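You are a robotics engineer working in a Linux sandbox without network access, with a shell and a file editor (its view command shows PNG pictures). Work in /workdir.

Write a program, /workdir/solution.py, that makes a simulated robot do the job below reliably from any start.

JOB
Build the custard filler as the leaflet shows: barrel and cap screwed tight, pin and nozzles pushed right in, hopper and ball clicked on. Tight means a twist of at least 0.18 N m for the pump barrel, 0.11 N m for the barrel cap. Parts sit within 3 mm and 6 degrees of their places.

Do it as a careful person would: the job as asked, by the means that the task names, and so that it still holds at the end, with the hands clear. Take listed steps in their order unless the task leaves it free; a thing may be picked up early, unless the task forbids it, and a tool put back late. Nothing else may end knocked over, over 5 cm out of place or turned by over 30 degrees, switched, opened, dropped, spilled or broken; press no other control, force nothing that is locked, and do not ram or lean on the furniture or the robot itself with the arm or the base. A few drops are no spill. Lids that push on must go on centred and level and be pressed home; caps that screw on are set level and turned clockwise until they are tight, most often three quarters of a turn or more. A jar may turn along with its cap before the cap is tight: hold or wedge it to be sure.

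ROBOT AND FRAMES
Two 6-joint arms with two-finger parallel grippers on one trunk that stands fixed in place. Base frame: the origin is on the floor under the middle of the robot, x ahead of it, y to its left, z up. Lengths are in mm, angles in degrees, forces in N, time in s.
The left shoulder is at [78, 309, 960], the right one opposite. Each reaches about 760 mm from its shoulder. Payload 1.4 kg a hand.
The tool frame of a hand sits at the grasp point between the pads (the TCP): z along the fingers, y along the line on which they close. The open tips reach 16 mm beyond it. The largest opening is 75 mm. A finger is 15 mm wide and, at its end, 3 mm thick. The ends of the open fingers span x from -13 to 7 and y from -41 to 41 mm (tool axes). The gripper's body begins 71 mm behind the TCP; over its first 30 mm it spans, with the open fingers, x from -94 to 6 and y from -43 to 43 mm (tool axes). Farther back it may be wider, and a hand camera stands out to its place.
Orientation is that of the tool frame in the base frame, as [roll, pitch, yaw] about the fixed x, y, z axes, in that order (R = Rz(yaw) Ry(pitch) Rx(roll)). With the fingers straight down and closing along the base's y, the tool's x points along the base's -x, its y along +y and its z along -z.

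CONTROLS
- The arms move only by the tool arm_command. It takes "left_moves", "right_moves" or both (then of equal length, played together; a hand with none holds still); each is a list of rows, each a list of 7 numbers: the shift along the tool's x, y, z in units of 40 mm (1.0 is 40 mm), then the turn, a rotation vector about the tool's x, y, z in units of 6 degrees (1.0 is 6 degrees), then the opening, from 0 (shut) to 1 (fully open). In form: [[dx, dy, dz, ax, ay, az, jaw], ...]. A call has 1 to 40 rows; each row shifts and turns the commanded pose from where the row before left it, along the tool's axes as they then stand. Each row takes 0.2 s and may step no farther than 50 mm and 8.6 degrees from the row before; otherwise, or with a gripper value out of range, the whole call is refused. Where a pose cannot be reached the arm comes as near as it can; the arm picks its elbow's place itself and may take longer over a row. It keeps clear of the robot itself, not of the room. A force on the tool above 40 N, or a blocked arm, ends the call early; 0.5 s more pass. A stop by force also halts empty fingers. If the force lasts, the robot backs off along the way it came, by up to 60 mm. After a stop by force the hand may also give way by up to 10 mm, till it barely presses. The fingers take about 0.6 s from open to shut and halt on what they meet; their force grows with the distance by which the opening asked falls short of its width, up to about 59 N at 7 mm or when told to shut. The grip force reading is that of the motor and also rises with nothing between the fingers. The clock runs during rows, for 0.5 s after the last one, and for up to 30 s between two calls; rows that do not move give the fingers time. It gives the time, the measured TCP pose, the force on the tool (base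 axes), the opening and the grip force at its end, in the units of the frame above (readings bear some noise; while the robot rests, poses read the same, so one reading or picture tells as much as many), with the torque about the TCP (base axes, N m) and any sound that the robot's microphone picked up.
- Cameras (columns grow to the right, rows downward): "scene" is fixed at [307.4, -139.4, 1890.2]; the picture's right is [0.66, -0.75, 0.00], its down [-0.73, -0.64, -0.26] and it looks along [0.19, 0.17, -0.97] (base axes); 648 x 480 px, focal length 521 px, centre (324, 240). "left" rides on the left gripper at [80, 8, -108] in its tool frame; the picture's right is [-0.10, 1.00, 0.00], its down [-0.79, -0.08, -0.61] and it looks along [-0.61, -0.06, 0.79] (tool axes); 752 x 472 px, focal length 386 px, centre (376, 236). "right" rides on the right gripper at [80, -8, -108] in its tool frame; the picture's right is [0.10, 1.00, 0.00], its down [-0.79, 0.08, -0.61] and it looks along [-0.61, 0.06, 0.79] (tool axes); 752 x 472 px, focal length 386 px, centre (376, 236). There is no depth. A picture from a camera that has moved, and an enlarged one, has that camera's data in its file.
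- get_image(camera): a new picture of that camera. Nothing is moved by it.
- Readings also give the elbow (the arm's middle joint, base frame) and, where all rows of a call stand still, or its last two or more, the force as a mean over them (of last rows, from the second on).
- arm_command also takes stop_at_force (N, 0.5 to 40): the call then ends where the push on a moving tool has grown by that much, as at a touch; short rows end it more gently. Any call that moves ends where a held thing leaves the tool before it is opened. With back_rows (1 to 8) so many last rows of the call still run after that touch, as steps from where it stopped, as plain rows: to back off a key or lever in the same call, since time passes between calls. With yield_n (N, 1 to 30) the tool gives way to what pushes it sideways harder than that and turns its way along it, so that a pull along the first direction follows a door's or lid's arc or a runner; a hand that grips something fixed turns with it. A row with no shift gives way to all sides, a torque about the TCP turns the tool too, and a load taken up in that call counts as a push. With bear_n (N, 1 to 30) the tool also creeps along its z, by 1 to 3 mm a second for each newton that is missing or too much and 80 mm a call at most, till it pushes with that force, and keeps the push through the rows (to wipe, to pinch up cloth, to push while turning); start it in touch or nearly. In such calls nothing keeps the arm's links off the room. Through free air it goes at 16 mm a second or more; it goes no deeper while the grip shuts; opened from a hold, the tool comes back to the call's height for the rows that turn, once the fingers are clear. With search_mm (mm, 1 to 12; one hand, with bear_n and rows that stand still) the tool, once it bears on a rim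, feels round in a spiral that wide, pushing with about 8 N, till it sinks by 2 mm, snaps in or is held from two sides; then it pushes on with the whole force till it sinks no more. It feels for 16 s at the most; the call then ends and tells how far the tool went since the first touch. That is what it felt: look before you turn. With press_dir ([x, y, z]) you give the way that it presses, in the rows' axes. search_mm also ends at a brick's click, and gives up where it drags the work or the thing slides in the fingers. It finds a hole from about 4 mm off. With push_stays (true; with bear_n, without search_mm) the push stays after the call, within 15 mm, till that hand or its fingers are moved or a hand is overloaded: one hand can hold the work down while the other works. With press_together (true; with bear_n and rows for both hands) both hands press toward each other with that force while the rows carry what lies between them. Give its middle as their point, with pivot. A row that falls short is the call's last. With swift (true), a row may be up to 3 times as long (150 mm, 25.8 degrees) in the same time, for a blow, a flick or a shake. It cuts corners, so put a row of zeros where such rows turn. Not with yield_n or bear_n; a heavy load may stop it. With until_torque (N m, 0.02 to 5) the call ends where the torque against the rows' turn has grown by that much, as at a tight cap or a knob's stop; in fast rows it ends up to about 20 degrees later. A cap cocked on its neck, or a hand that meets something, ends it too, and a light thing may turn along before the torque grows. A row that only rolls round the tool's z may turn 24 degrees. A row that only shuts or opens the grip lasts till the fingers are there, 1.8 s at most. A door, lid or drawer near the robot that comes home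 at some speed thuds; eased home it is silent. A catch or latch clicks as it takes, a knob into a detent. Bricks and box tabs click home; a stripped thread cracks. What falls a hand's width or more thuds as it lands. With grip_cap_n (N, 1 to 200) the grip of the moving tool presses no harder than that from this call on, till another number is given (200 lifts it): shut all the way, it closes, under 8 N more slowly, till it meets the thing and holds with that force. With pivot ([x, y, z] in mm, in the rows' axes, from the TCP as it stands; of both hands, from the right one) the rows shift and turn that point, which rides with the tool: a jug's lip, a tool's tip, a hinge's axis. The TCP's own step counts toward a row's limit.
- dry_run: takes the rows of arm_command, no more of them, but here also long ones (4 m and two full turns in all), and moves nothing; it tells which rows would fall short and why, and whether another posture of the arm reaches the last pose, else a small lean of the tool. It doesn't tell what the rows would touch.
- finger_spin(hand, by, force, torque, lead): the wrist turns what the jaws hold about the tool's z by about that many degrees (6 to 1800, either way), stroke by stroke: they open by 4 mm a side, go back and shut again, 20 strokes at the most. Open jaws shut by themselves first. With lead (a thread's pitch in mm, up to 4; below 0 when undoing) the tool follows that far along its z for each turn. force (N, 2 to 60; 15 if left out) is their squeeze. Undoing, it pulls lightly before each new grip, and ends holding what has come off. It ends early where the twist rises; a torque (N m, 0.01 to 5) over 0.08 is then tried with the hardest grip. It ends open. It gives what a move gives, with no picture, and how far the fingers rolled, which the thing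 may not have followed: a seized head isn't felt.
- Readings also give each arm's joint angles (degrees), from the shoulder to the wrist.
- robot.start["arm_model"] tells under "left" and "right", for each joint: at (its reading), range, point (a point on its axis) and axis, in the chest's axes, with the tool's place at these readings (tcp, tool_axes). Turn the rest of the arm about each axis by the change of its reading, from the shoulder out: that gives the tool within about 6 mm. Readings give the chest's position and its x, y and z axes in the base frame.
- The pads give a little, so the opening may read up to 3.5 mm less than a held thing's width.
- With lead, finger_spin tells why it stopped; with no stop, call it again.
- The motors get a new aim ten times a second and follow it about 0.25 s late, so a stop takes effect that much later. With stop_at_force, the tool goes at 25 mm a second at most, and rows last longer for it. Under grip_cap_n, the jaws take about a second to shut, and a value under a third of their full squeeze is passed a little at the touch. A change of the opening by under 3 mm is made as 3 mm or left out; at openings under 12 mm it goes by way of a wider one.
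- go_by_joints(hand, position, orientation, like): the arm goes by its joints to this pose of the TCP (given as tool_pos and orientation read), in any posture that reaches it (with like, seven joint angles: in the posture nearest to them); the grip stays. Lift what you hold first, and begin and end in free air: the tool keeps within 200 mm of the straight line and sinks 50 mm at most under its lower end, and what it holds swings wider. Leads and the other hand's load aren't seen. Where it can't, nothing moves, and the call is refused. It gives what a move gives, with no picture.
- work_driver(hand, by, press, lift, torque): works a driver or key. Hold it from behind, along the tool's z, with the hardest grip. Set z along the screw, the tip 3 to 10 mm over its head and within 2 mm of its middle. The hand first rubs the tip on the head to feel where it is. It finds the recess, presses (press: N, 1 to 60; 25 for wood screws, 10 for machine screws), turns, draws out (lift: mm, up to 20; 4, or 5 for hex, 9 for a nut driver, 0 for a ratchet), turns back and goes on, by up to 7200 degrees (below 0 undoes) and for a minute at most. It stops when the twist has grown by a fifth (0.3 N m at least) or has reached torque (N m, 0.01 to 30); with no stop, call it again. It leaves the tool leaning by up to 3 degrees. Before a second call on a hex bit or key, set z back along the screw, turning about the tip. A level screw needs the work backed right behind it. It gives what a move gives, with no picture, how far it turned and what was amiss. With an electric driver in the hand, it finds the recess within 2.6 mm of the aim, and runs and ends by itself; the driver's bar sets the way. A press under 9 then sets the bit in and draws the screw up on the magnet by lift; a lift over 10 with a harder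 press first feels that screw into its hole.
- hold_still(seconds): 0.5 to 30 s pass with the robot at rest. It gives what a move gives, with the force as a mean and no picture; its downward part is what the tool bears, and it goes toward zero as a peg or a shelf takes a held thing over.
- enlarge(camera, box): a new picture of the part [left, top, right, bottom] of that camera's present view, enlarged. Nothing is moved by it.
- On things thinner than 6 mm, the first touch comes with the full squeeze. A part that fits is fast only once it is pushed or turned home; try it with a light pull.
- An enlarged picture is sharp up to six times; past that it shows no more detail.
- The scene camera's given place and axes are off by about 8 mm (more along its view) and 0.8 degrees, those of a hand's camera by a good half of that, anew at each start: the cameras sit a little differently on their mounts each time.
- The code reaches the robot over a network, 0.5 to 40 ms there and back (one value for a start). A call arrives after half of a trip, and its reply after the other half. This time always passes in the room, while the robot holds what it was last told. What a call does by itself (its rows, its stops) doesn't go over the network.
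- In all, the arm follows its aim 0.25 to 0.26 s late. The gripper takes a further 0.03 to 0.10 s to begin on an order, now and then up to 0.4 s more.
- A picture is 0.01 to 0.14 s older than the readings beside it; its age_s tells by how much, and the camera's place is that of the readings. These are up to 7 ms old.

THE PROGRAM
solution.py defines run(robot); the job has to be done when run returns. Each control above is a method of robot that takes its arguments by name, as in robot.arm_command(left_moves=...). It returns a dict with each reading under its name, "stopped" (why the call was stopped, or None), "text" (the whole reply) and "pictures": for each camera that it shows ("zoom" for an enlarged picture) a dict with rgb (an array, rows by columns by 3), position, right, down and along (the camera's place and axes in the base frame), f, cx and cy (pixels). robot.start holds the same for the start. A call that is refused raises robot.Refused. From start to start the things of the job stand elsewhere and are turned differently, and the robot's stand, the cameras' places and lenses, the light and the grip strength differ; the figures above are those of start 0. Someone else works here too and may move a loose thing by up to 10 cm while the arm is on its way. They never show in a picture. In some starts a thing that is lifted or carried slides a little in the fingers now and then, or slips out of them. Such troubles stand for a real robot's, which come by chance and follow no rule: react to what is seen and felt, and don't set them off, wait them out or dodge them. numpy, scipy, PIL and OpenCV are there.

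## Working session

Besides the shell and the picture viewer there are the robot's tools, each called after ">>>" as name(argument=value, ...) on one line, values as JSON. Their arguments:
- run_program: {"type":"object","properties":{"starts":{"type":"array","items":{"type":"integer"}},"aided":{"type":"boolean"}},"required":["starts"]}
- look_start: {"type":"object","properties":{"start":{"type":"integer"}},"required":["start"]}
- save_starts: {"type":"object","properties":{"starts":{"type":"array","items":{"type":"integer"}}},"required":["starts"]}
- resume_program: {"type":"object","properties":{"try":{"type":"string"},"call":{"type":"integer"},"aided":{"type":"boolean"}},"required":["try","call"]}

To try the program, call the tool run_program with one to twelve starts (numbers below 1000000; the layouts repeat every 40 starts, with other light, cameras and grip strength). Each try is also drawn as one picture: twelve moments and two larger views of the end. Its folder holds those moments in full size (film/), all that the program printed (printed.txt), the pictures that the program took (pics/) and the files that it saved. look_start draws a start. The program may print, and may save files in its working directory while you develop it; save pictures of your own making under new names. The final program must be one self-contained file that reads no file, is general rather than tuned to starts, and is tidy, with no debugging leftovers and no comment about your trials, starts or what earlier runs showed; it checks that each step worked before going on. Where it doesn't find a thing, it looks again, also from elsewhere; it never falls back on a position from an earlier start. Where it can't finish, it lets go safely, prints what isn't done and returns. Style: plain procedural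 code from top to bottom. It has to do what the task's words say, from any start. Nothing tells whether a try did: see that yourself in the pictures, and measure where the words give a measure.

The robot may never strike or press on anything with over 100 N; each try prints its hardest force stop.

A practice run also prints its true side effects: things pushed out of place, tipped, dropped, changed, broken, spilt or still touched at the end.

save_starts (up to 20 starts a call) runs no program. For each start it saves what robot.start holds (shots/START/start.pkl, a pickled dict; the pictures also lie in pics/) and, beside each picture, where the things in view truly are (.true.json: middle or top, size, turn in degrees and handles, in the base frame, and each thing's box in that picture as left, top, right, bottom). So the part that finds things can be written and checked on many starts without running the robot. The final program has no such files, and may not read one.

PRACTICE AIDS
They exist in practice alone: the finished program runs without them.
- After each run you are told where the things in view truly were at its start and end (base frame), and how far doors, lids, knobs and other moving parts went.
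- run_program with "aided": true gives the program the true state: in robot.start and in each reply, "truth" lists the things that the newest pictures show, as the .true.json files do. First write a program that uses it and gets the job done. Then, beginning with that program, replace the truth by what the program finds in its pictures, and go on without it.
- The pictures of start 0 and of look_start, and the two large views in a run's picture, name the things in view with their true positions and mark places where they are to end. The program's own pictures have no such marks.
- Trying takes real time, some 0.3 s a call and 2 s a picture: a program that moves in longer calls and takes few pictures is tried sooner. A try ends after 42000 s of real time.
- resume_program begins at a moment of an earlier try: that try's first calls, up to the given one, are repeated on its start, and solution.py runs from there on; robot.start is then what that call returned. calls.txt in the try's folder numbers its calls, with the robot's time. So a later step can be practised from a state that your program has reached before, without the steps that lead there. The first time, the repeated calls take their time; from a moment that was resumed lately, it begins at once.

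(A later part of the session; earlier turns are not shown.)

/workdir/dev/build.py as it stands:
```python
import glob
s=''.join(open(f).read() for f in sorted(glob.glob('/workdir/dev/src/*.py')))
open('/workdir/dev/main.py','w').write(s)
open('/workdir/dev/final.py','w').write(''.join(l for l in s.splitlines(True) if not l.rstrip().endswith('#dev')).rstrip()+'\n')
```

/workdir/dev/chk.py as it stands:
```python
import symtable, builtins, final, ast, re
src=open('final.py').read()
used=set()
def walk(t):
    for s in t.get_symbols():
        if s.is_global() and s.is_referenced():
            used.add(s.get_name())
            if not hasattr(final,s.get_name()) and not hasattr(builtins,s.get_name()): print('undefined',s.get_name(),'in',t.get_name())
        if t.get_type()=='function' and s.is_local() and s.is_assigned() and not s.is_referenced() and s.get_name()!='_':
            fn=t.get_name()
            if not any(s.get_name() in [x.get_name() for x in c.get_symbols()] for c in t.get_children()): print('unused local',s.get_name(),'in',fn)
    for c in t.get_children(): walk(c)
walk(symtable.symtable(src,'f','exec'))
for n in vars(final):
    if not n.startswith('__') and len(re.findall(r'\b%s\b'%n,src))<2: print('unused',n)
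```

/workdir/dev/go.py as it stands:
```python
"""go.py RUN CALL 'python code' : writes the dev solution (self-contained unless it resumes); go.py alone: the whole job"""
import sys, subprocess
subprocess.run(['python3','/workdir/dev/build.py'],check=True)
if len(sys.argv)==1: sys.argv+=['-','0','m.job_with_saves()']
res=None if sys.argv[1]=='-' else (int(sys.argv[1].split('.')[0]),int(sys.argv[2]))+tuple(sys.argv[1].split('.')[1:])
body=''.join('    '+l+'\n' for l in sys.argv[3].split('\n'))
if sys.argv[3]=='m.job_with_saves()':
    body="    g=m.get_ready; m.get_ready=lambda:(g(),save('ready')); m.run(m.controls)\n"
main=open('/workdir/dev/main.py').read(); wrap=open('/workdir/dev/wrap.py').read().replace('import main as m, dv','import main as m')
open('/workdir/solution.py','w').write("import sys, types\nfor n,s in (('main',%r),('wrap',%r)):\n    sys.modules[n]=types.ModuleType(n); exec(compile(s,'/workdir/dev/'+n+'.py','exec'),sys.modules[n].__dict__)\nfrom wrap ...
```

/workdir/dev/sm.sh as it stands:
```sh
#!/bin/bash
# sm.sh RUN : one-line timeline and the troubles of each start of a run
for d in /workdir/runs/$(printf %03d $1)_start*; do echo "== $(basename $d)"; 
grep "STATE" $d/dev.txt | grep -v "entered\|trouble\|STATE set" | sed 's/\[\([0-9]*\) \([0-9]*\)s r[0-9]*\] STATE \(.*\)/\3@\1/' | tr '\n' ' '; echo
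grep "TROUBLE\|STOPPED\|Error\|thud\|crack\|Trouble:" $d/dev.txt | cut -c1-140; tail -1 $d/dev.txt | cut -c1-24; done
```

```bash
cd /workdir/dev; python3 go.py; ls -la /workdir/solution.py; wc -l /workdir/solution.py final.py; ls /workdir/runs | tail -5
```

```text
-rw-r--r-- 1 agent agent 130053 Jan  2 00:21 /workdir/solution.py
    10 /workdir/solution.py
  2202 final.py
  2212 total
089_start97
090_start85
090_start87
090_start88
090_start89
```

>>> run_program(starts=[87,90,91,92])

```text
start 87: the program ran to its end; ended at 1873 s after 1493 calls; force stops 0; side effects: none; picture: runs/091_start87/film.png
truly, at the start (base frame, mm): filler body middle [512.0, -61.0, 855.0], turned -90.0 degrees; valve cone middle [425.0, 186.0, 764.0], turned -90.0 degrees; seal ring middle [424.0, 346.0, 763.0], turned -90.0 degrees; valve cone middle [425.0, 126.0, 764.0], turned -90.0 degrees; seal ring middle [424.0, 261.0, 763.0], turned -90.0 degrees; return spring middle [563.0, -253.0, 767.0], turned -90.0 degrees; piston middle [515.0, 156.0, 788.0], turned -90.0 degrees; dose collar middle [563.0, -323.0, 759.0], turned -90.0 degrees; pump handle middle [649.0, -433.0, 776.0], turned -90.0 degrees; pivot pin middle [467.0, -409.0, 772.0], turned -90.0 degrees; drip catcher middle [648.0, -283.0, 761.0], turned -90.0 degrees; filling nozzle middle [463.0, -264.0, 772.0], turned -90.0 degrees; filling nozzle middle [463.0, -334.0, 772.0], turned -90.0 degrees; hopper top middle [625.0, 177.0, 767.0], turned -90.0 degrees; pump barrel middle [514.0, 336.0, 789.0], turned -90.0 degrees; barrel cap middle [514.0, 246.0, 761.0], turned -90.0 degrees
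truly, at the end (base frame, mm): filler body middle [517.0, -61.0, 855.0], turned -89.0 degrees; valve cone middle [564.0, -128.0, 834.0], turned -130.0 degrees; seal ring middle [563.0, -129.0, 818.0], turned -166.0 degrees; return spring middle [563.0, -129.0, 849.0], turned -65.0 degrees; piston middle [563.0, -128.0, 900.0], turned -112.0 degrees; dose collar middle [563.0, -127.0, 912.0], turned -64.0 degrees; pump handle middle [563.0, -117.0, 953.0], turned -89.0 degrees; pivot pin middle [558.0, -58.0, 945.0], turned -89.0 degrees; drip catcher middle [472.0, -119.0, 773.0], turned -89.0 degrees; filling nozzle middle [489.0, -144.0, 796.0], turned -89.0 degrees; filling nozzle middle [488.0, -94.0, 796.0], turned -89.0 degrees; hopper top middle [560.0, 22.0, 938.0], turned -131.0 degrees; pump barrel middle [563.0, -128.0, 859.0], turned -104.0 degrees; barrel cap middle [563.0, -128.0, 896.0], turned -80.0 degrees; ball grip middle [564.0, -177.0, 968.0], turned -65.0 degrees; custard hopper middle [561.0, 22.0, 876.0], turned -126.0 degrees
The custard filler is built.

start 90: the program ran to its end; ended at 1650 s after 1333 calls; force stops 0; side effects: none; picture: runs/091_start90/film.png
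truly, at the start (base frame, mm): filler body middle [461.0, -15.0, 855.0], turned -91.0 degrees; valve cone middle [380.0, 234.0, 764.0], turned -91.0 degrees; seal ring middle [383.0, 394.0, 763.0], turned -91.0 degrees; valve cone middle [379.0, 174.0, 764.0], turned -91.0 degrees; seal ring middle [381.0, 309.0, 763.0], turned -91.0 degrees; return spring middle [508.0, -208.0, 767.0], turned -91.0 degrees; piston middle [470.0, 203.0, 788.0], turned -91.0 degrees; dose collar middle [507.0, -278.0, 759.0], turned -91.0 degrees; pump handle middle [590.0, -390.0, 776.0], turned -91.0 degrees; pivot pin middle [408.0, -361.0, 772.0], turned -91.0 degrees; drip catcher middle [592.0, -239.0, 761.0], turned -91.0 degrees; filling nozzle middle [408.0, -216.0, 772.0], turned -91.0 degrees; filling nozzle middle [406.0, -286.0, 772.0], turned -91.0 degrees; hopper top middle [580.0, 221.0, 767.0], turned -91.0 degrees; pump barrel middle [472.0, 383.0, 789.0], turned -91.0 degrees; barrel cap middle [471.0, 293.0, 761.0], turned -91.0 degrees
truly, at the end (base frame, mm): filler body middle [465.0, -15.0, 855.0], turned -91.0 degrees; valve cone middle [508.0, -82.0, 834.0], turned -15.0 degrees; seal ring middle [508.0, -83.0, 818.0], turned -67.0 degrees; seal ring middle [511.0, 67.0, 818.0], turned -145.0 degrees; return spring middle [508.0, -85.0, 849.0], turned -55.0 degrees; piston middle [508.0, -83.0, 900.0], turned -127.0 degrees; dose collar middle [508.0, -84.0, 912.0], turned -72.0 degrees; pump handle middle [509.0, -71.0, 953.0], turned -90.0 degrees; pivot pin middle [506.0, -13.0, 945.0], turned -90.0 degrees; drip catcher middle [418.0, -72.0, 773.0], turned -91.0 degrees; filling nozzle middle [434.0, -97.0, 796.0], turned -91.0 degrees; filling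 nozzle middle [433.0, -47.0, 796.0], turned -91.0 degrees; hopper top middle [512.0, 67.0, 938.0], turned -121.0 degrees; pump barrel middle [508.0, -83.0, 859.0], turned -89.0 degrees; barrel cap middle [508.0, -83.0, 896.0], turned -83.0 degrees; ball grip middle [509.0, -131.0, 968.0], turned -61.0 degrees
The custard filler is built.

start 91: the program ran to its end; ended at 1631 s after 1344 calls; force stops 0; side effects: none; picture: runs/091_start91/film.png
truly, at the start (base frame, mm): filler body middle [514.0, 33.0, 855.0], turned -89.0 degrees; valve cone middle [425.0, 279.0, 764.0], turned -89.0 degrees; seal ring middle [422.0, 439.0, 763.0], turned -89.0 degrees; valve cone middle [426.0, 219.0, 764.0], turned -89.0 degrees; seal ring middle [423.0, 354.0, 763.0], turned -89.0 degrees; return spring middle [567.0, -158.0, 767.0], turned -89.0 degrees; piston middle [515.0, 251.0, 788.0], turned -89.0 degrees; dose collar middle [568.0, -228.0, 759.0], turned -89.0 degrees; pump handle middle [655.0, -337.0, 776.0], turned -89.0 degrees; pivot pin middle [473.0, -315.0, 772.0], turned -89.0 degrees; drip catcher middle [653.0, -187.0, 761.0], turned -89.0 degrees; filling nozzle middle [467.0, -170.0, 772.0], turned -89.0 degrees; filling nozzle middle [469.0, -240.0, 772.0], turned -89.0 degrees; hopper top middle [625.0, 273.0, 767.0], turned -89.0 degrees; pump barrel middle [512.0, 431.0, 789.0], turned -89.0 degrees; barrel cap middle [513.0, 341.0, 761.0], turned -89.0 degrees
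truly, at the end (base frame, mm): filler body middle [517.0, 34.0, 855.0], turned -89.0 degrees; seal ring middle [563.0, -34.0, 818.0], turned -90.0 degrees; valve cone middle [563.0, -32.0, 834.0], turned -16.0 degrees; seal ring middle [560.0, 118.0, 818.0], turned -122.0 degrees; return spring middle [562.0, -33.0, 849.0], turned -84.0 degrees; piston middle [564.0, -33.0, 900.0], turned -103.0 degrees; dose collar middle [564.0, -33.0, 912.0], turned -133.0 degrees; pump handle middle [563.0, -22.0, 953.0], turned -89.0 degrees; pivot pin middle [559.0, 37.0, 945.0], turned -89.0 degrees; drip catcher middle [472.0, -25.0, 773.0], turned -89.0 degrees; filling nozzle middle [490.0, -49.0, 796.0], turned -89.0 degrees; filling nozzle middle [489.0, 0.0, 796.0], turned -89.0 degrees; hopper top middle [560.0, 117.0, 938.0], turned -119.0 degrees; pump barrel middle [563.0, -33.0, 859.0], turned -93.0 degrees; barrel cap middle [563.0, -33.0, 896.0], turned -104.0 degrees; ball grip middle [564.0, -81.0, 968.0], turned -65.0 degrees
The custard filler is built.

start 92: the program ran to its end; ended at 1674 s after 1339 calls; force stops 0; side effects: none; picture: runs/091_start92/film.png
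truly, at the start (base frame, mm): filler body middle [464.0, -17.0, 855.0], turned -91.0 degrees; valve cone middle [382.0, 232.0, 764.0], turned -91.0 degrees; seal ring middle [384.0, 392.0, 763.0], turned -91.0 degrees; valve cone middle [381.0, 172.0, 764.0], turned -91.0 degrees; seal ring middle [383.0, 307.0, 763.0], turned -91.0 degrees; return spring middle [512.0, -210.0, 767.0], turned -91.0 degrees; piston middle [472.0, 201.0, 788.0], turned -91.0 degrees; dose collar middle [511.0, -280.0, 759.0], turned -91.0 degrees; pump handle middle [595.0, -391.0, 776.0], turned -91.0 degrees; pivot pin middle [413.0, -364.0, 772.0], turned -91.0 degrees; drip catcher middle [597.0, -241.0, 761.0], turned -91.0 degrees; filling nozzle middle [412.0, -219.0, 772.0], turned -91.0 degrees; filling nozzle middle [411.0, -289.0, 772.0], turned -91.0 degrees; hopper top middle [582.0, 220.0, 767.0], turned -91.0 degrees; pump barrel middle [474.0, 381.0, 789.0], turned -91.0 degrees; barrel cap middle [473.0, 291.0, 761.0], turned -91.0 degrees
truly, at the end (base frame, mm): filler body middle [468.0, -17.0, 855.0], turned -91.0 degrees; seal ring middle [512.0, -84.0, 818.0], turned -66.0 degrees; valve cone middle [512.0, -84.0, 834.0], turned -36.0 degrees; seal ring middle [513.0, 65.0, 818.0], turned -159.0 degrees; return spring middle [512.0, -83.0, 849.0], turned -63.0 degrees; piston middle [512.0, -85.0, 900.0], turned -116.0 degrees; dose collar middle [512.0, -85.0, 912.0], turned -66.0 degrees; pump handle middle [512.0, -74.0, 953.0], turned -91.0 degrees; pivot pin middle [509.0, -15.0, 945.0], turned -91.0 degrees; drip catcher middle [422.0, -74.0, 773.0], turned -90.0 degrees; filling nozzle middle [439.0, -49.0, 796.0], turned -91.0 degrees; filling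 nozzle middle [438.0, -99.0, 796.0], turned -90.0 degrees; hopper top middle [514.0, 66.0, 938.0], turned -120.0 degrees; pump barrel middle [512.0, -84.0, 859.0], turned -78.0 degrees; barrel cap middle [512.0, -84.0, 896.0], turned -49.0 degrees; ball grip middle [511.0, -134.0, 968.0], turned -67.0 degrees
The custard filler is built.
```

```bash
cd /workdir/dev; ./sm.sh 91 2>&1 | cut -c1-220 | head -90
```

```text
== 091_start87
ready@84 ring 1@130 ring 2@178 cone 1@216 cone 2@280 barrel@515 spring@554 piston@599 cap@815 collar@867 handle@922 pin@1049 ball@1099 tray@1179 nozzle 1@1252 nozzle 2@1375 hopper@1434 lid@1489 
[1492 1868s r3088]     g
== 091_start90
ready@85 ring 1@136 ring 2@179 cone 1@223 cone 2@267 barrel@437 spring@480 piston@527 cap@739 collar@780 handle@827 pin@942 ball@990 tray@1048 nozzle 1@1121 nozzle 2@1233 hopper@1278 lid@1329 
[703 879s r1161] STOPPED stopped in row 13 (right hand): the held thing left the tool; the commanded pose is now the measured one
[1332 1645s r2880]     g
== 091_start91
ready@75 ring 1@119 ring 2@177 cone 1@215 cone 2@264 barrel@458 spring@495 piston@542 cap@779 collar@822 handle@872 pin@986 ball@1035 tray@1080 nozzle 1@1149 nozzle 2@1226 hopper@1273 lid@1340 
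[1343 1626s r2796]     g
== 091_start92
ready@81 ring 1@134 ring 2@183 cone 1@220 cone 2@279 barrel@456 spring@520 piston@559 cap@753 collar@815 handle@863 pin@981 ball@1029 tray@1091 nozzle 1@1164 nozzle 2@1229 hopper@1278 lid@1335 
[1338 1669s r2784]     g
```

```bash
cd /workdir/dev; python3 build.py; awk 'length>120' final.py | wc -l; python3 chk.py | head; sed -n 1,420p final.py
```

```text
0
undefined x in top
undefined y in top
undefined k in top
undefined z in top
undefined tilt in top
undefined side in top
undefined piece in top
undefined way in top
undefined pad in top
undefined lean in top
"""Builds the custard filler of the leaflet.

The hand cameras find each part by laying a model's edges on the picture. The same fit, with the part in the
fingers and its seat in one view, steers it in, and afterwards tells whether it is home.

Lengths are in mm, angles in degrees, forces in N and torques in N m. Poses are 4 x 4 matrices. The body's frame
has its origin on the board under the post, x toward the pump, y away from the nozzles and z up.
"""
import heapq
import itertools

import cv2
import numpy as np
from scipy.optimize import least_squares
from scipy.spatial import ConvexHull
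from scipy.spatial.transform import Rotation


class Trouble(Exception):
    """Something did not go as planned."""


# ---------------------------------------------------------------- poses

X, Y, Z = np.eye(3)


def pose(rotation, position):
    result = np.zeros(np.broadcast_shapes(np.shape(rotation)[:-2], np.shape(position)[:-1]) + (4, 4))
    result[..., :3, :3], result[..., :3, 3], result[..., 3, 3] = rotation, position, 1
    return result


def shift(position):
    return pose(np.eye(3), position)


def turn(axis, angle=1.0):
    """A turn about an axis through the origin; a list of angles gives a list of poses."""
    return pose(Rotation.from_rotvec(np.multiply.outer(angle, axis), degrees=True).as_matrix(), np.zeros(3))


def inverse(frame):
    back = np.swapaxes(frame[..., :3, :3], -1, -2)
    return pose(back, -(back @ frame[..., :3, 3:])[..., 0])


def carried(frame, points):
    """The points of a frame, given in the frame that holds it."""
    return np.asarray(points, float) @ frame[:3, :3].T + frame[:3, 3]


def twist(numbers):
    """The pose of a shift and a rotation vector."""
    return shift(numbers[:3]) @ turn(numbers[3:6])


def untwist(frame):
    return np.concatenate([frame[..., :3, 3], Rotation.from_matrix(frame[..., :3, :3]).as_rotvec(degrees=True)], -1)


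def pointing(heading, tilt):
    """The tool with its fingers tilted from straight down toward a heading, the camera behind them."""
    return turn(Z, heading) @ turn(Y, 180 - tilt)


def heading_of(vector):
    return np.degrees(np.arctan2(vector[1], vector[0]))


def length(vector):
    return np.linalg.norm(vector, axis=-1)


# ---------------------------------------------------------------- shapes: lists of convex or turned solids

def hull(corners, sharp=True):
    """A convex solid with flat faces. One that is not sharp shows only the edges that lie on its silhouette."""
    corners = np.array(corners, float)
    skin = ConvexHull(corners)
    joins = sorted((*sorted(np.delete(face, k)), i, j) for i, face in enumerate(skin.simplices)
                   for k, j in enumerate(skin.neighbors[i])
                   if j > i and skin.equations[i, :3] @ skin.equations[j, :3] < (0.97 if sharp else 0.9999))
    edges, faces = corners[np.array(joins)[:, :2]], skin.equations[np.array(joins)[:, 2:]]
    return dict(frame=np.eye(4), planes=np.unique(skin.equations.round(5), axis=0), middle=corners.mean(0), opaque=True,
                radius=length(corners - corners.mean(0)).max(),
                **(dict(lines=edges) if sharp else dict(folds=(edges, faces))))


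def box(x0, x1, y0, y1, z0, z1):
    return hull([[x, y, z] for x in (x0, x1) for y in (y0, y1) for z in (z0, z1)])


def rounded(x, y, z, radius):
    """Points round a level rectangle from -x to x and from -y to y, with rounded corners."""
    angles = np.radians([0, 30, 60, 90])
    corner = np.c_[x - radius * (1 - np.cos(angles)), y - radius * (1 - np.sin(angles)), z + 0 * angles]
    return np.vstack([corner, corner[::-1] * [-1, 1, 1], corner * [-1, -1, 1], corner[::-1] * [1, -1, 1]])


def lathe(profile, frame=np.eye(4), opaque=True):
    """A solid turned about z from (radius, height) corners; a third entry marks a corner that shows no edge."""
    profile = np.array([(*corner, 0)[:3] for corner in profile], float)
    section = np.vstack([profile[:, :2] + nudge for nudge in ([0, 0], [-0.01, 0], [0, 0.01])])
    section[section[:, 0] <= 0, 0] = -50
    low, high = profile[:, 1].min(), profile[:, 1].max()
    return dict(frame=frame, profile=profile, section=ConvexHull(section).equations, middle=Z * (low + high) / 2,
                radius=np.hypot(profile[:, 0].max(), (high - low) / 2), opaque=opaque)


def tube(outer, inner, low, high, frame=np.eye(4), opaque=True):
    return lathe([(inner, low), (outer, low), (outer, high), (inner, high), (inner, low, 1)], frame, opaque)


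def sphere(radius, height):
    """A sphere whose middle lies on z, with a flat foot at the origin."""
    angles = np.linspace(-np.arcsin(height / radius), np.pi / 2, 12)
    return dict(lathe([(radius * np.cos(a), height + radius * np.sin(a), 1) for a in angles]), sphere=(radius, height))


def hoop(radius, wire, height):
    """A level ring of round wire; wire is the wire's radius."""
    solid = tube(radius + wire, radius - wire, height - wire, height + wire, opaque=False)
    return dict(solid, hoop=(radius, wire, height))


def placed(shape, frame):
    return [{**solid, 'frame': frame @ solid['frame']} for solid in shape]


def distance(shape, points, far=60):
    """About how far the points lie outside a shape, up to far; below zero inside it."""
    flat = points.reshape(-1, 3)
    result = np.full(len(flat), float(far))
    for solid in shape:
        offset = flat - carried(solid['frame'], solid['middle'])
        near = np.flatnonzero(np.einsum('ij,ij->i', offset, offset) < (solid['radius'] + far) ** 2)
        local = carried(np.linalg.inv(solid['frame']), flat[near])
        if 'planes' in solid:
            outside = local @ solid['planes'][:, :3].T + solid['planes'][:, 3]
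        else:
            outside = np.c_[length(local[:, :2]), local[:, 2]] @ solid['section'][:, :2].T + solid['section'][:, 2]
        result[near] = np.minimum(result[near], outside.max(1))
    return result.reshape(points.shape[:-1])


def outline(shape, eye, spacing):
    """Points along the edges of a shape as seen from eye, and the directions of those edges.

    A solid with a weight gets that many times more points.
    """
    points, directions = [np.zeros((0, 3))], [np.zeros((0, 3))]
    for solid in shape:
        frame, lines = solid['frame'], list(solid.get('lines', []))
        local, circles, step = carried(np.linalg.inv(frame), eye), [], spacing / solid.get('weight', 1)
        if 'folds' in solid:
            edges, faces = solid['folds']
            lines.extend(edges[np.prod(faces @ [*local, 1], 1) < 0])
        elif 'sphere' in solid:
            radius, height = solid['sphere']
            sight = local - height * Z
            frame = frame @ pose(Rotation.align_vectors([sight], [Z])[0].as_matrix(), height * Z)
            circles = [(radius * np.sqrt(1 - min(1, radius ** 2 / (sight @ sight))), radius ** 2 / length(sight))]
        elif 'hoop' in solid:
            radius, wire, height = solid['hoop']
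            spin = turn(Z, np.linspace(0, 360, int(2 * np.pi * radius / step) + 4)[1:])
            middles, along = radius * spin[:, :3, 0] + height * Z, spin[:, :3, 1]
            across = np.cross(along, local - middles)
            points += [carried(frame, middles + side * across / length(across)[:, None]) for side in (wire, -wire)]
            directions += [along @ frame[:3, :3].T] * 2
        elif 'profile' in solid:
            circles = [(radius, height) for radius, height, smooth in solid['profile'] if radius > 0 and not smooth]
            for (r0, z0, _), (r1, z1, _) in zip(solid['profile'], solid['profile'][1:]):
                graze = (r0 + (r1 - r0) / (z1 - z0) * (local[2] - z0)) / length(local[:2]) if z1 > z0 + 0.3 else 1
                if abs(graze) < 1:
                    for angle in np.arctan2(local[1], local[0]) + np.array([1, -1]) * np.arccos(graze):
                        lines.append([[r * np.cos(angle), r * np.sin(angle), z] for r, z in ((r0, z0), (r1, z1))])
        for radius, height in circles:
            angles = np.linspace(0, 2 * np.pi, int(2 * np.pi * radius / step) + 4)[1:]
            cos, sin = np.cos(angles), np.sin(angles)
            points.append(carried(frame, np.c_[radius * cos, radius * sin, height + 0 * cos]))
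            directions.append(np.c_[-sin, cos, 0 * cos] @ frame[:3, :3].T)
        for line in lines:
            start, end = carried(frame, line)
            count = max(1, int(length(end - start) / step))
            points.append(start + np.outer((np.arange(count) + 0.5) / count, end - start))
            directions.append(np.tile((end - start) / length(end - start), (count, 1)))
    return np.vstack(points), np.vstack(directions)


def hidden(shape, points, eye, slack):
    """Which points a shape hides from eye, when it is shrunk by slack (or grown, if that is below zero)."""
    result = np.zeros(len(points), bool)
    span = length(eye - points)
    rays = (points - eye) / span[:, None]
    for solid in shape:
        middle = carried(solid['frame'], solid['middle']) - eye
        near = np.flatnonzero(middle @ middle - (rays @ middle) ** 2 < (solid['radius'] + 1 + 2 * abs(slack)) ** 2)
        if not solid['opaque'] or not len(near):
            continue
        back = np.linalg.inv(solid['frame'])
        p = carried(back, points[near])
        v = carried(back, eye) - p
        with np.errstate(divide='ignore', invalid='ignore'):
            if 'planes' in solid:
                speed = v @ solid['planes'][:, :3].T
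                t = -(p @ solid['planes'][:, :3].T + solid['planes'][:, 3] + slack) / speed
                enters, leaves = np.where(speed < 0, t, 0).max(1), np.where(speed >= 0, t, 1).min(1)
                result[near] |= enters.clip(0) < leaves.clip(None, 1)
                continue
            first = max(6 * slack, 0) / span[near]
            for (r0, z0, _), (r1, z1, _) in zip(solid['profile'], solid['profile'][1:]):
                if z0 == z1:
                    t = (z0 - p[:, 2]) / v[:, 2]
                    r = length(p[:, :2] + t[:, None] * v[:, :2])
                    result[near] |= (t > first) & (t < 1) & (r >= min(r0, r1)) & (r < max(r0, r1) - slack)
                    continue
                k = (r1 - r0) / (z1 - z0)
                r = r0 + k * (p[:, 2] - z0) - slack * np.sign(z1 - z0) * np.hypot(1, k)
                a = v[:, 0] ** 2 + v[:, 1] ** 2 - (k * v[:, 2]) ** 2
                b = p[:, 0] * v[:, 0] + p[:, 1] * v[:, 1] - r * k * v[:, 2]
                root = np.sqrt(b * b - a * (p[:, 0] ** 2 + p[:, 1] ** 2 - r * r))
                for t in ((-b - root) / a, (-b + root) / a):
                    z = p[:, 2] + t * v[:, 2]
                    result[near] |= (t > first) & (t < 1) & (z > min(z0, z1)) & (z < max(z0, z1))
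    return result


# ---------------------------------------------------------------- the kit

ALONG_Y = turn(X, -90)
INLET, PUMP = -80, 70
BODY = [
    box(-119.4, 124.4, -129.3, 39.2, 2.2, 11.6), box(-109.6, 103.9, -31, 31, 11.6, 61.5),
    *[lathe([(16.9, 61.5), (16.9, 79.5, 1), (15.6, 82), (11.9, 82), (11.9, 70, 1), (0, 70)], shift([x, 0, 0]))
      for x in (INLET, PUMP)],
    *[lathe([(0, -31), (8.9, -31, 1), (8.9, -56), (11.2, -56), (11.2, -31)], shift([x, 0, 43.6]) @ ALONG_Y)
      for x in (35, 85)],
    box(-11.8, 11.8, -15.7, 15.7, 61.5, 185.6), box(-15, -11.8, -15.7, 15.7, 170.6, 206),
    box(-11.8, 11.8, -15.7, -8.7, 185.6, 206), box(-11.8, 11.8, 8.7, 15.7, 185.6, 206),
    lathe([(5, -15.7)], shift([0, 0, 194]) @ ALONG_Y),
    *[box(20, 100, y - 1.4, y + 1.4, 11.6, 16.6) for y in (-123.7, -60.5)],
    *[box(x - 1.5, x + 1.5, -121.2, -63, 11.6, 16.6) for x in (6.5, 113.5)]]

# Upright parts have their origin in the middle of their foot, the handle in its hole, and the pin and the nozzles
# in the shoulder that seats, with y along the way in. rest: the origin's height over the board. axis: what the part
# is round about. colour: the logarithms of red / green, blue / green and brightness, each against the board's wood.
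KIT = {
    'hopper': dict(rest=0, axis=Z, colour=(-0.08, 0.08, 0.0), shape=[
        lathe([(0, 0), (21.9, 0), (21.9, 32, 1)]),
        lathe([(0, 32), (21.9, 32, 1), (52.4, 82.7, 1), (52.4, 108.8), (49, 108.8), (49, 83, 1), (0, 83)])]),
    'lid': dict(rest=0, axis=Z, colour=(-0.75, 0.25, 0.0), shape=[
        lathe([(0, 7), (54, 7), (54, 10.4), (0, 10.4)]), lathe([(0, 10.4), (50, 10.4, 1), (0, 12)]),
        lathe([(0, 11.6), (9.9, 11.6), (12, 27.9), (10.3, 30), (0, 30)])]),
    'tray': dict(rest=0, axis=None, colour=(-0.12, 0.22, -1.1), shape=[
        dict(hull(np.vstack([rounded(50 - k, 28.1 - k, z, 5.7 - k)
                             for k, z in ((2.3, 0), (0, 2.3), (0, 15.8), (2.2, 18))]), False),
             lines=np.roll(rounded(47.6, 26.3, 18, 3), 1, 0).reshape(4, 4, 3)[:, :2])]),
    'handle': dict(rest=16, axis=None, colour=(-0.11, 0.18, -0.2), shape=[
        box(-10.7, 127.8, -7.6, 7.6, -7.67, 7.67),
        dict(lathe([(3.9, 7.7), (3.9, 21.7, 1), (2.5, 24), (0, 24)], shift([118.2, 0, 0])), weight=3),
        *[dict(lathe([(5, y)], ALONG_Y), weight=3) for y in (-7.6, 7.6)]]),
    'cap': dict(rest=0, axis=Z, colour=(-0.11, 0.2, -0.9), shape=[
        lathe([(0, 0.2), (27.65, 0.2), (27.65, 18), (6.9, 18), (6.9, 12, 1), (0, 12)])]),
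    'ball': dict(rest=0, axis=Z, colour=(0.8, 0.15, -0.9), shape=[sphere(16.5, 15)]),
    'ring': dict(rest=7, axis=Z, colour=(-0.6, -0.25, -0.5), shape=[
        lathe([(18, 0.4), (24, 0.4), (24, 7.35), (23.45, 8), (18.6, 8), (18, 7.35, 1), (18, 0.4, 1)])]),
    'collar': dict(rest=0, axis=Z, colour=(0.05, -0.75, -0.2), shape=[
        lathe([(6.65, 0.4), (13, 0.2), (13, 13.2), (12.45, 14), (7.6, 14), (6.65, 12.7), (6.65, 0.4, 1)])]),
    'cone': dict(rest=0, axis=Z, colour=(-0.38, 0.68, -0.8), shape=[
        lathe([(0, 0), (8.5, 0), (10, 2, 1), (10, 6), (0, 6)]), lathe([(5.95, 6), (5.95, 23, 1), (5.1, 25), (0, 25)])]),
    'pin': dict(rest=20, axis=Y, colour=(0.09, -0.58, -0.3), shape=[
        lathe([(0, -16), (7.87, -16), (8.8, -14.85), (8.8, -0.2), (0, -0.2)], ALONG_Y),
        lathe([(3.98, 0), (3.98, 36.6), (1.5, 42), (0, 42)], ALONG_Y)]),
    'nozzle': dict(rest=20, axis=Y, colour=(-0.13, 0.2, 0.15), shape=[
        lathe([(0, -18.1), (5.9, -18.1), (9.8, -14), (9.8, 0), (0, 0)], ALONG_Y),
        lathe([(7, 0), (7, 22.5), (0, 22.5)], ALONG_Y),
        lathe([(0, -60.6), (2, -60.6), (3.05, -56.3), (3.05, -18.1)], ALONG_Y)]),
    'piston': dict(rest=0, axis=Z, colour=(-0.11, 0.2, 0.0), shape=[
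        lathe([(0, 0.1), (16.5, 0.1), (16.5, 13.9), (0, 13.9)]),
        lathe([(6, 13.9), (6, 70.6, 1), (5.15, 73), (0, 73)])]),
    'spring': dict(rest=0, axis=Z, colour=(-0.1, 0.18, -0.1), shape=[
        hoop(14.35, 1.16, 1.6), hoop(14.35, 1.16, 28.4),
        lathe([(0, 2.4), (15.3, 2.4, 1), (15.3, 27.6, 1), (0, 27.6)], opaque=False)]),
    'barrel': dict(rest=0, axis=Z, colour=(-0.1, 0.15, -0.1), shape=[tube(22, 19.2, 0.2, 75, opaque=False)]),
}


def kind(name):
    return KIT[name.split()[0]]


def filling(shape, low, high, count):
    """Points spread evenly over where the distance from a shape lies between low and high."""
    edges = outline(shape, np.array([300.0, 200, 100]), 3)[0]
    points = np.random.default_rng(0).uniform(edges.min(0) - max(high, 0), edges.max(0) + max(high, 0), (6000, 3))
    gap = distance(shape, points)
    return points[(gap > low) & (gap < high)][:count]


def grounded(part, at):
    """A pose of a part, raised or lowered until it just touches the level z = 0."""
    return shift(-carried(at, part['edges'])[:, 2].min() * Z) @ at


# The tilts about x in which a part may lie after a fall.
FALLS = dict(hopper=(70,), handle=(0, 90, -90), ring=(0,), collar=(90,), cone=(103,), pin=(-7,), nozzle=(0,),
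             piston=(100,), spring=(90,), barrel=(90,))

for key, part in KIT.items():
    part['inside'], part['around'] = filling(part['shape'], -99, -0.5, 24), filling(part['shape'], 6, 12, 24)
    part['skin'], part['edges'] = filling(part['shape'], -2, 0, 60), outline(part['shape'], 500 * X, 1)[0]
    part['opaque'] = part['shape'][0]['opaque']
    part['middle'], part['foot'] = part['skin'].mean(0), grounded(part, np.eye(4))
    part['lies'] = [shift(part['rest'] * Z)] + [grounded(part, turn(X, tilt)) for tilt in FALLS.get(key, ())]


# ---------------------------------------------------------------- fitting shapes to pictures
# A picture carries its camera's pose in the base frame, and the shape of the hand that hides some of it.

def project(picture, points):
    local = carried(inverse(picture['pose']), points)
    scale = picture['f'] / np.maximum(local[..., 2:], 1e-3)
    return local[..., :2] * scale + [picture['cx'] - 0.5, picture['cy'] - 0.5]


def in_view(picture, points, blockers):
    pixels, eye = project(picture, points), picture['pose'][:3, 3]
    seen = ((pixels > 3) & (pixels < np.array(picture['rgb'].shape[1::-1]) - 4)).all(1)
    seen[seen] = ~hidden(picture['hand'], points[seen], eye, -1.2)
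    seen[seen] = ~hidden(blockers, points[seen], eye, 0.25)
    return seen


def visible_edges(picture, shape, blockers, spacing):
    """Points on the shape's edges that the picture should show, their pixels and the edges' normals there."""
    eye = picture['pose'][:3, 3]
    away = length(carried(shape[0]['frame'], shape[0]['middle']) - eye)
    points, directions = outline(shape, eye, spacing * max(away, 80) / picture['f'])
    seen = in_view(picture, points, shape + blockers)
    pixels = project(picture, points[seen])
    along = project(picture, points[seen] + 0.1 * directions[seen]) - pixels
    return points[seen], pixels, along[:, ::-1] * [-1, 1] / (length(along)[:, None] + 1e-9)


def gradients(picture):
    if 'gradients' not in picture:
        smooth = cv2.GaussianBlur(np.sqrt(picture['rgb'].astype('f4') + 20) * 24, (0, 0), 0.9)
        picture['gradients'] = [cv2.Sobel(smooth, cv2.CV_32F, k, 1 - k, scale=1 / 8) for k in (1, 0)]
        picture['grain'] = max(1.0, 2.5 * float(np.median(length(picture['gradients'][0][::4, ::4]))))
    return picture['gradients']


def edge_maps(picture, blur):
    """How much each pixel looks like an edge, for eight directions of its normal. Kept in bytes, as hundredths."""
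    if 'maps' not in picture:
        gx, gy = gradients(picture)
        xx, xy, yy = (cv2.GaussianBlur(np.einsum('ijk,ijk->ij', a, b), (0, 0), 0.7)
                      for a, b in ((gx, gx), (gx, gy), (gy, gy)))
        across = [np.sqrt(np.maximum(0, cos * cos * xx + 2 * cos * sin * xy + sin * sin * yy))
                  for angle in np.arange(8) * np.pi / 8 for cos, sin in [np.float32([np.cos(angle), np.sin(angle)])]]
        picture['maps'] = {0: [np.int8(100 * np.maximum(0, across[k] - 1.5 * across[k - 4])
                                       / (across[k] + 2 * picture['grain'])) for k in range(8)]}
    maps = picture['maps']
    if blur not in maps:
        peaked = [cv2.GaussianBlur(m, (0, 0), blur) - cv2.blur(m, (int(8 * blur + 9) | 1,) * 2)
                  for m in np.float32(maps[0])]
        maps[blur] = np.int8(np.rint(blur * np.array(peaked)).clip(-127, 127))
    return maps[blur]


def edge_score(picture, pixels, normals, blur):
    """How well edge points lie on the picture's edges; the points run along the last axis but one."""
    maps = edge_maps(picture, blur)
    way = np.rint(np.arctan2(normals[..., 1], normals[..., 0]) * 8 / np.pi).astype(int) % 8
    at = np.rint(pixels.clip(0, np.array(maps.shape[:0:-1]) - 1)).astype(int)
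    return maps[way, at[..., 1], at[..., 0]].sum(-1) / 100


def match(picture, pixels, normals, sigma):
    """For each edge point: how far along its normal the picture's edge lies, and how sure that is (0 to 1)."""
    gx, gy = gradients(picture)
    steps = np.arange(-int(3 * sigma + 2.5), int(3 * sigma + 2.5) + 1)
    nx, ny, along, across = normals[:, :1], normals[:, 1:], 0, 0
    for side in (-1.5, 0, 1.5):
        x, y = np.float32(pixels[:, :1] + steps * nx + side * ny), np.float32(pixels[:, 1:] + steps * ny - side * nx)
        a, b = cv2.remap(gx, x, y, cv2.INTER_CUBIC), cv2.remap(gy, x, y, cv2.INTER_CUBIC)
        across = across + (a * nx[..., None] + b * ny[..., None]) / 3
        along = along + (a * ny[..., None] - b * nx[..., None]) / 3
    before, here, after = (length(across)[:, k:len(steps) - 2 + k] for k in range(3))
    peak = (here > before) & (here >= after)
    offset = steps[1:-1] + np.where(peak, 0.5 * (before - after) / np.minimum(before - 2 * here + after, -1e-6), 0)
    strength = np.maximum(0, here - 1.5 * length(along)[:, 1:-1]) ** 2 / (here ** 2 + (1.5 * picture['grain']) ** 2)
    weight = peak * strength * np.sqrt(here / (here.max(1)[:, None] + 1e-6)) * np.exp(-0.5 * (offset / sigma) ** 2)
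    total = weight.sum(1)
    return (weight * offset).sum(1) / (total + 1e-9), total / (total + 0.15)


def fit(pictures, shape, guess, frame, spread, blockers=()):
    """Moves a shape from a guessed pose until its edges lie on those of the pictures.

    spread tells how far off the guess may be: shifts along the axes of frame, then turns about them.
    Gives the pose and the share of its edges that were found.
    """
    spread = np.array(spread, float)

    def moved(x):
        return frame @ twist(x * spread) @ inverse(frame)

    def linearise(x, spacing):
        views, now = [], moved(x)
        nudges = [moved(x + 0.01 * unit) @ inverse(now) for unit in np.eye(6)]
        for picture in pictures:
            points, pixels, normals = visible_edges(picture, placed(shape, now @ guess), list(blockers), spacing)
            if len(points):
                slopes = np.stack([project(picture, carried(nudge, points)) - pixels for nudge in nudges], 2) / 0.01
                views.append((picture, pixels, normals, slopes))
        return views

    rng, x = np.random.default_rng(0), np.zeros(6)
```

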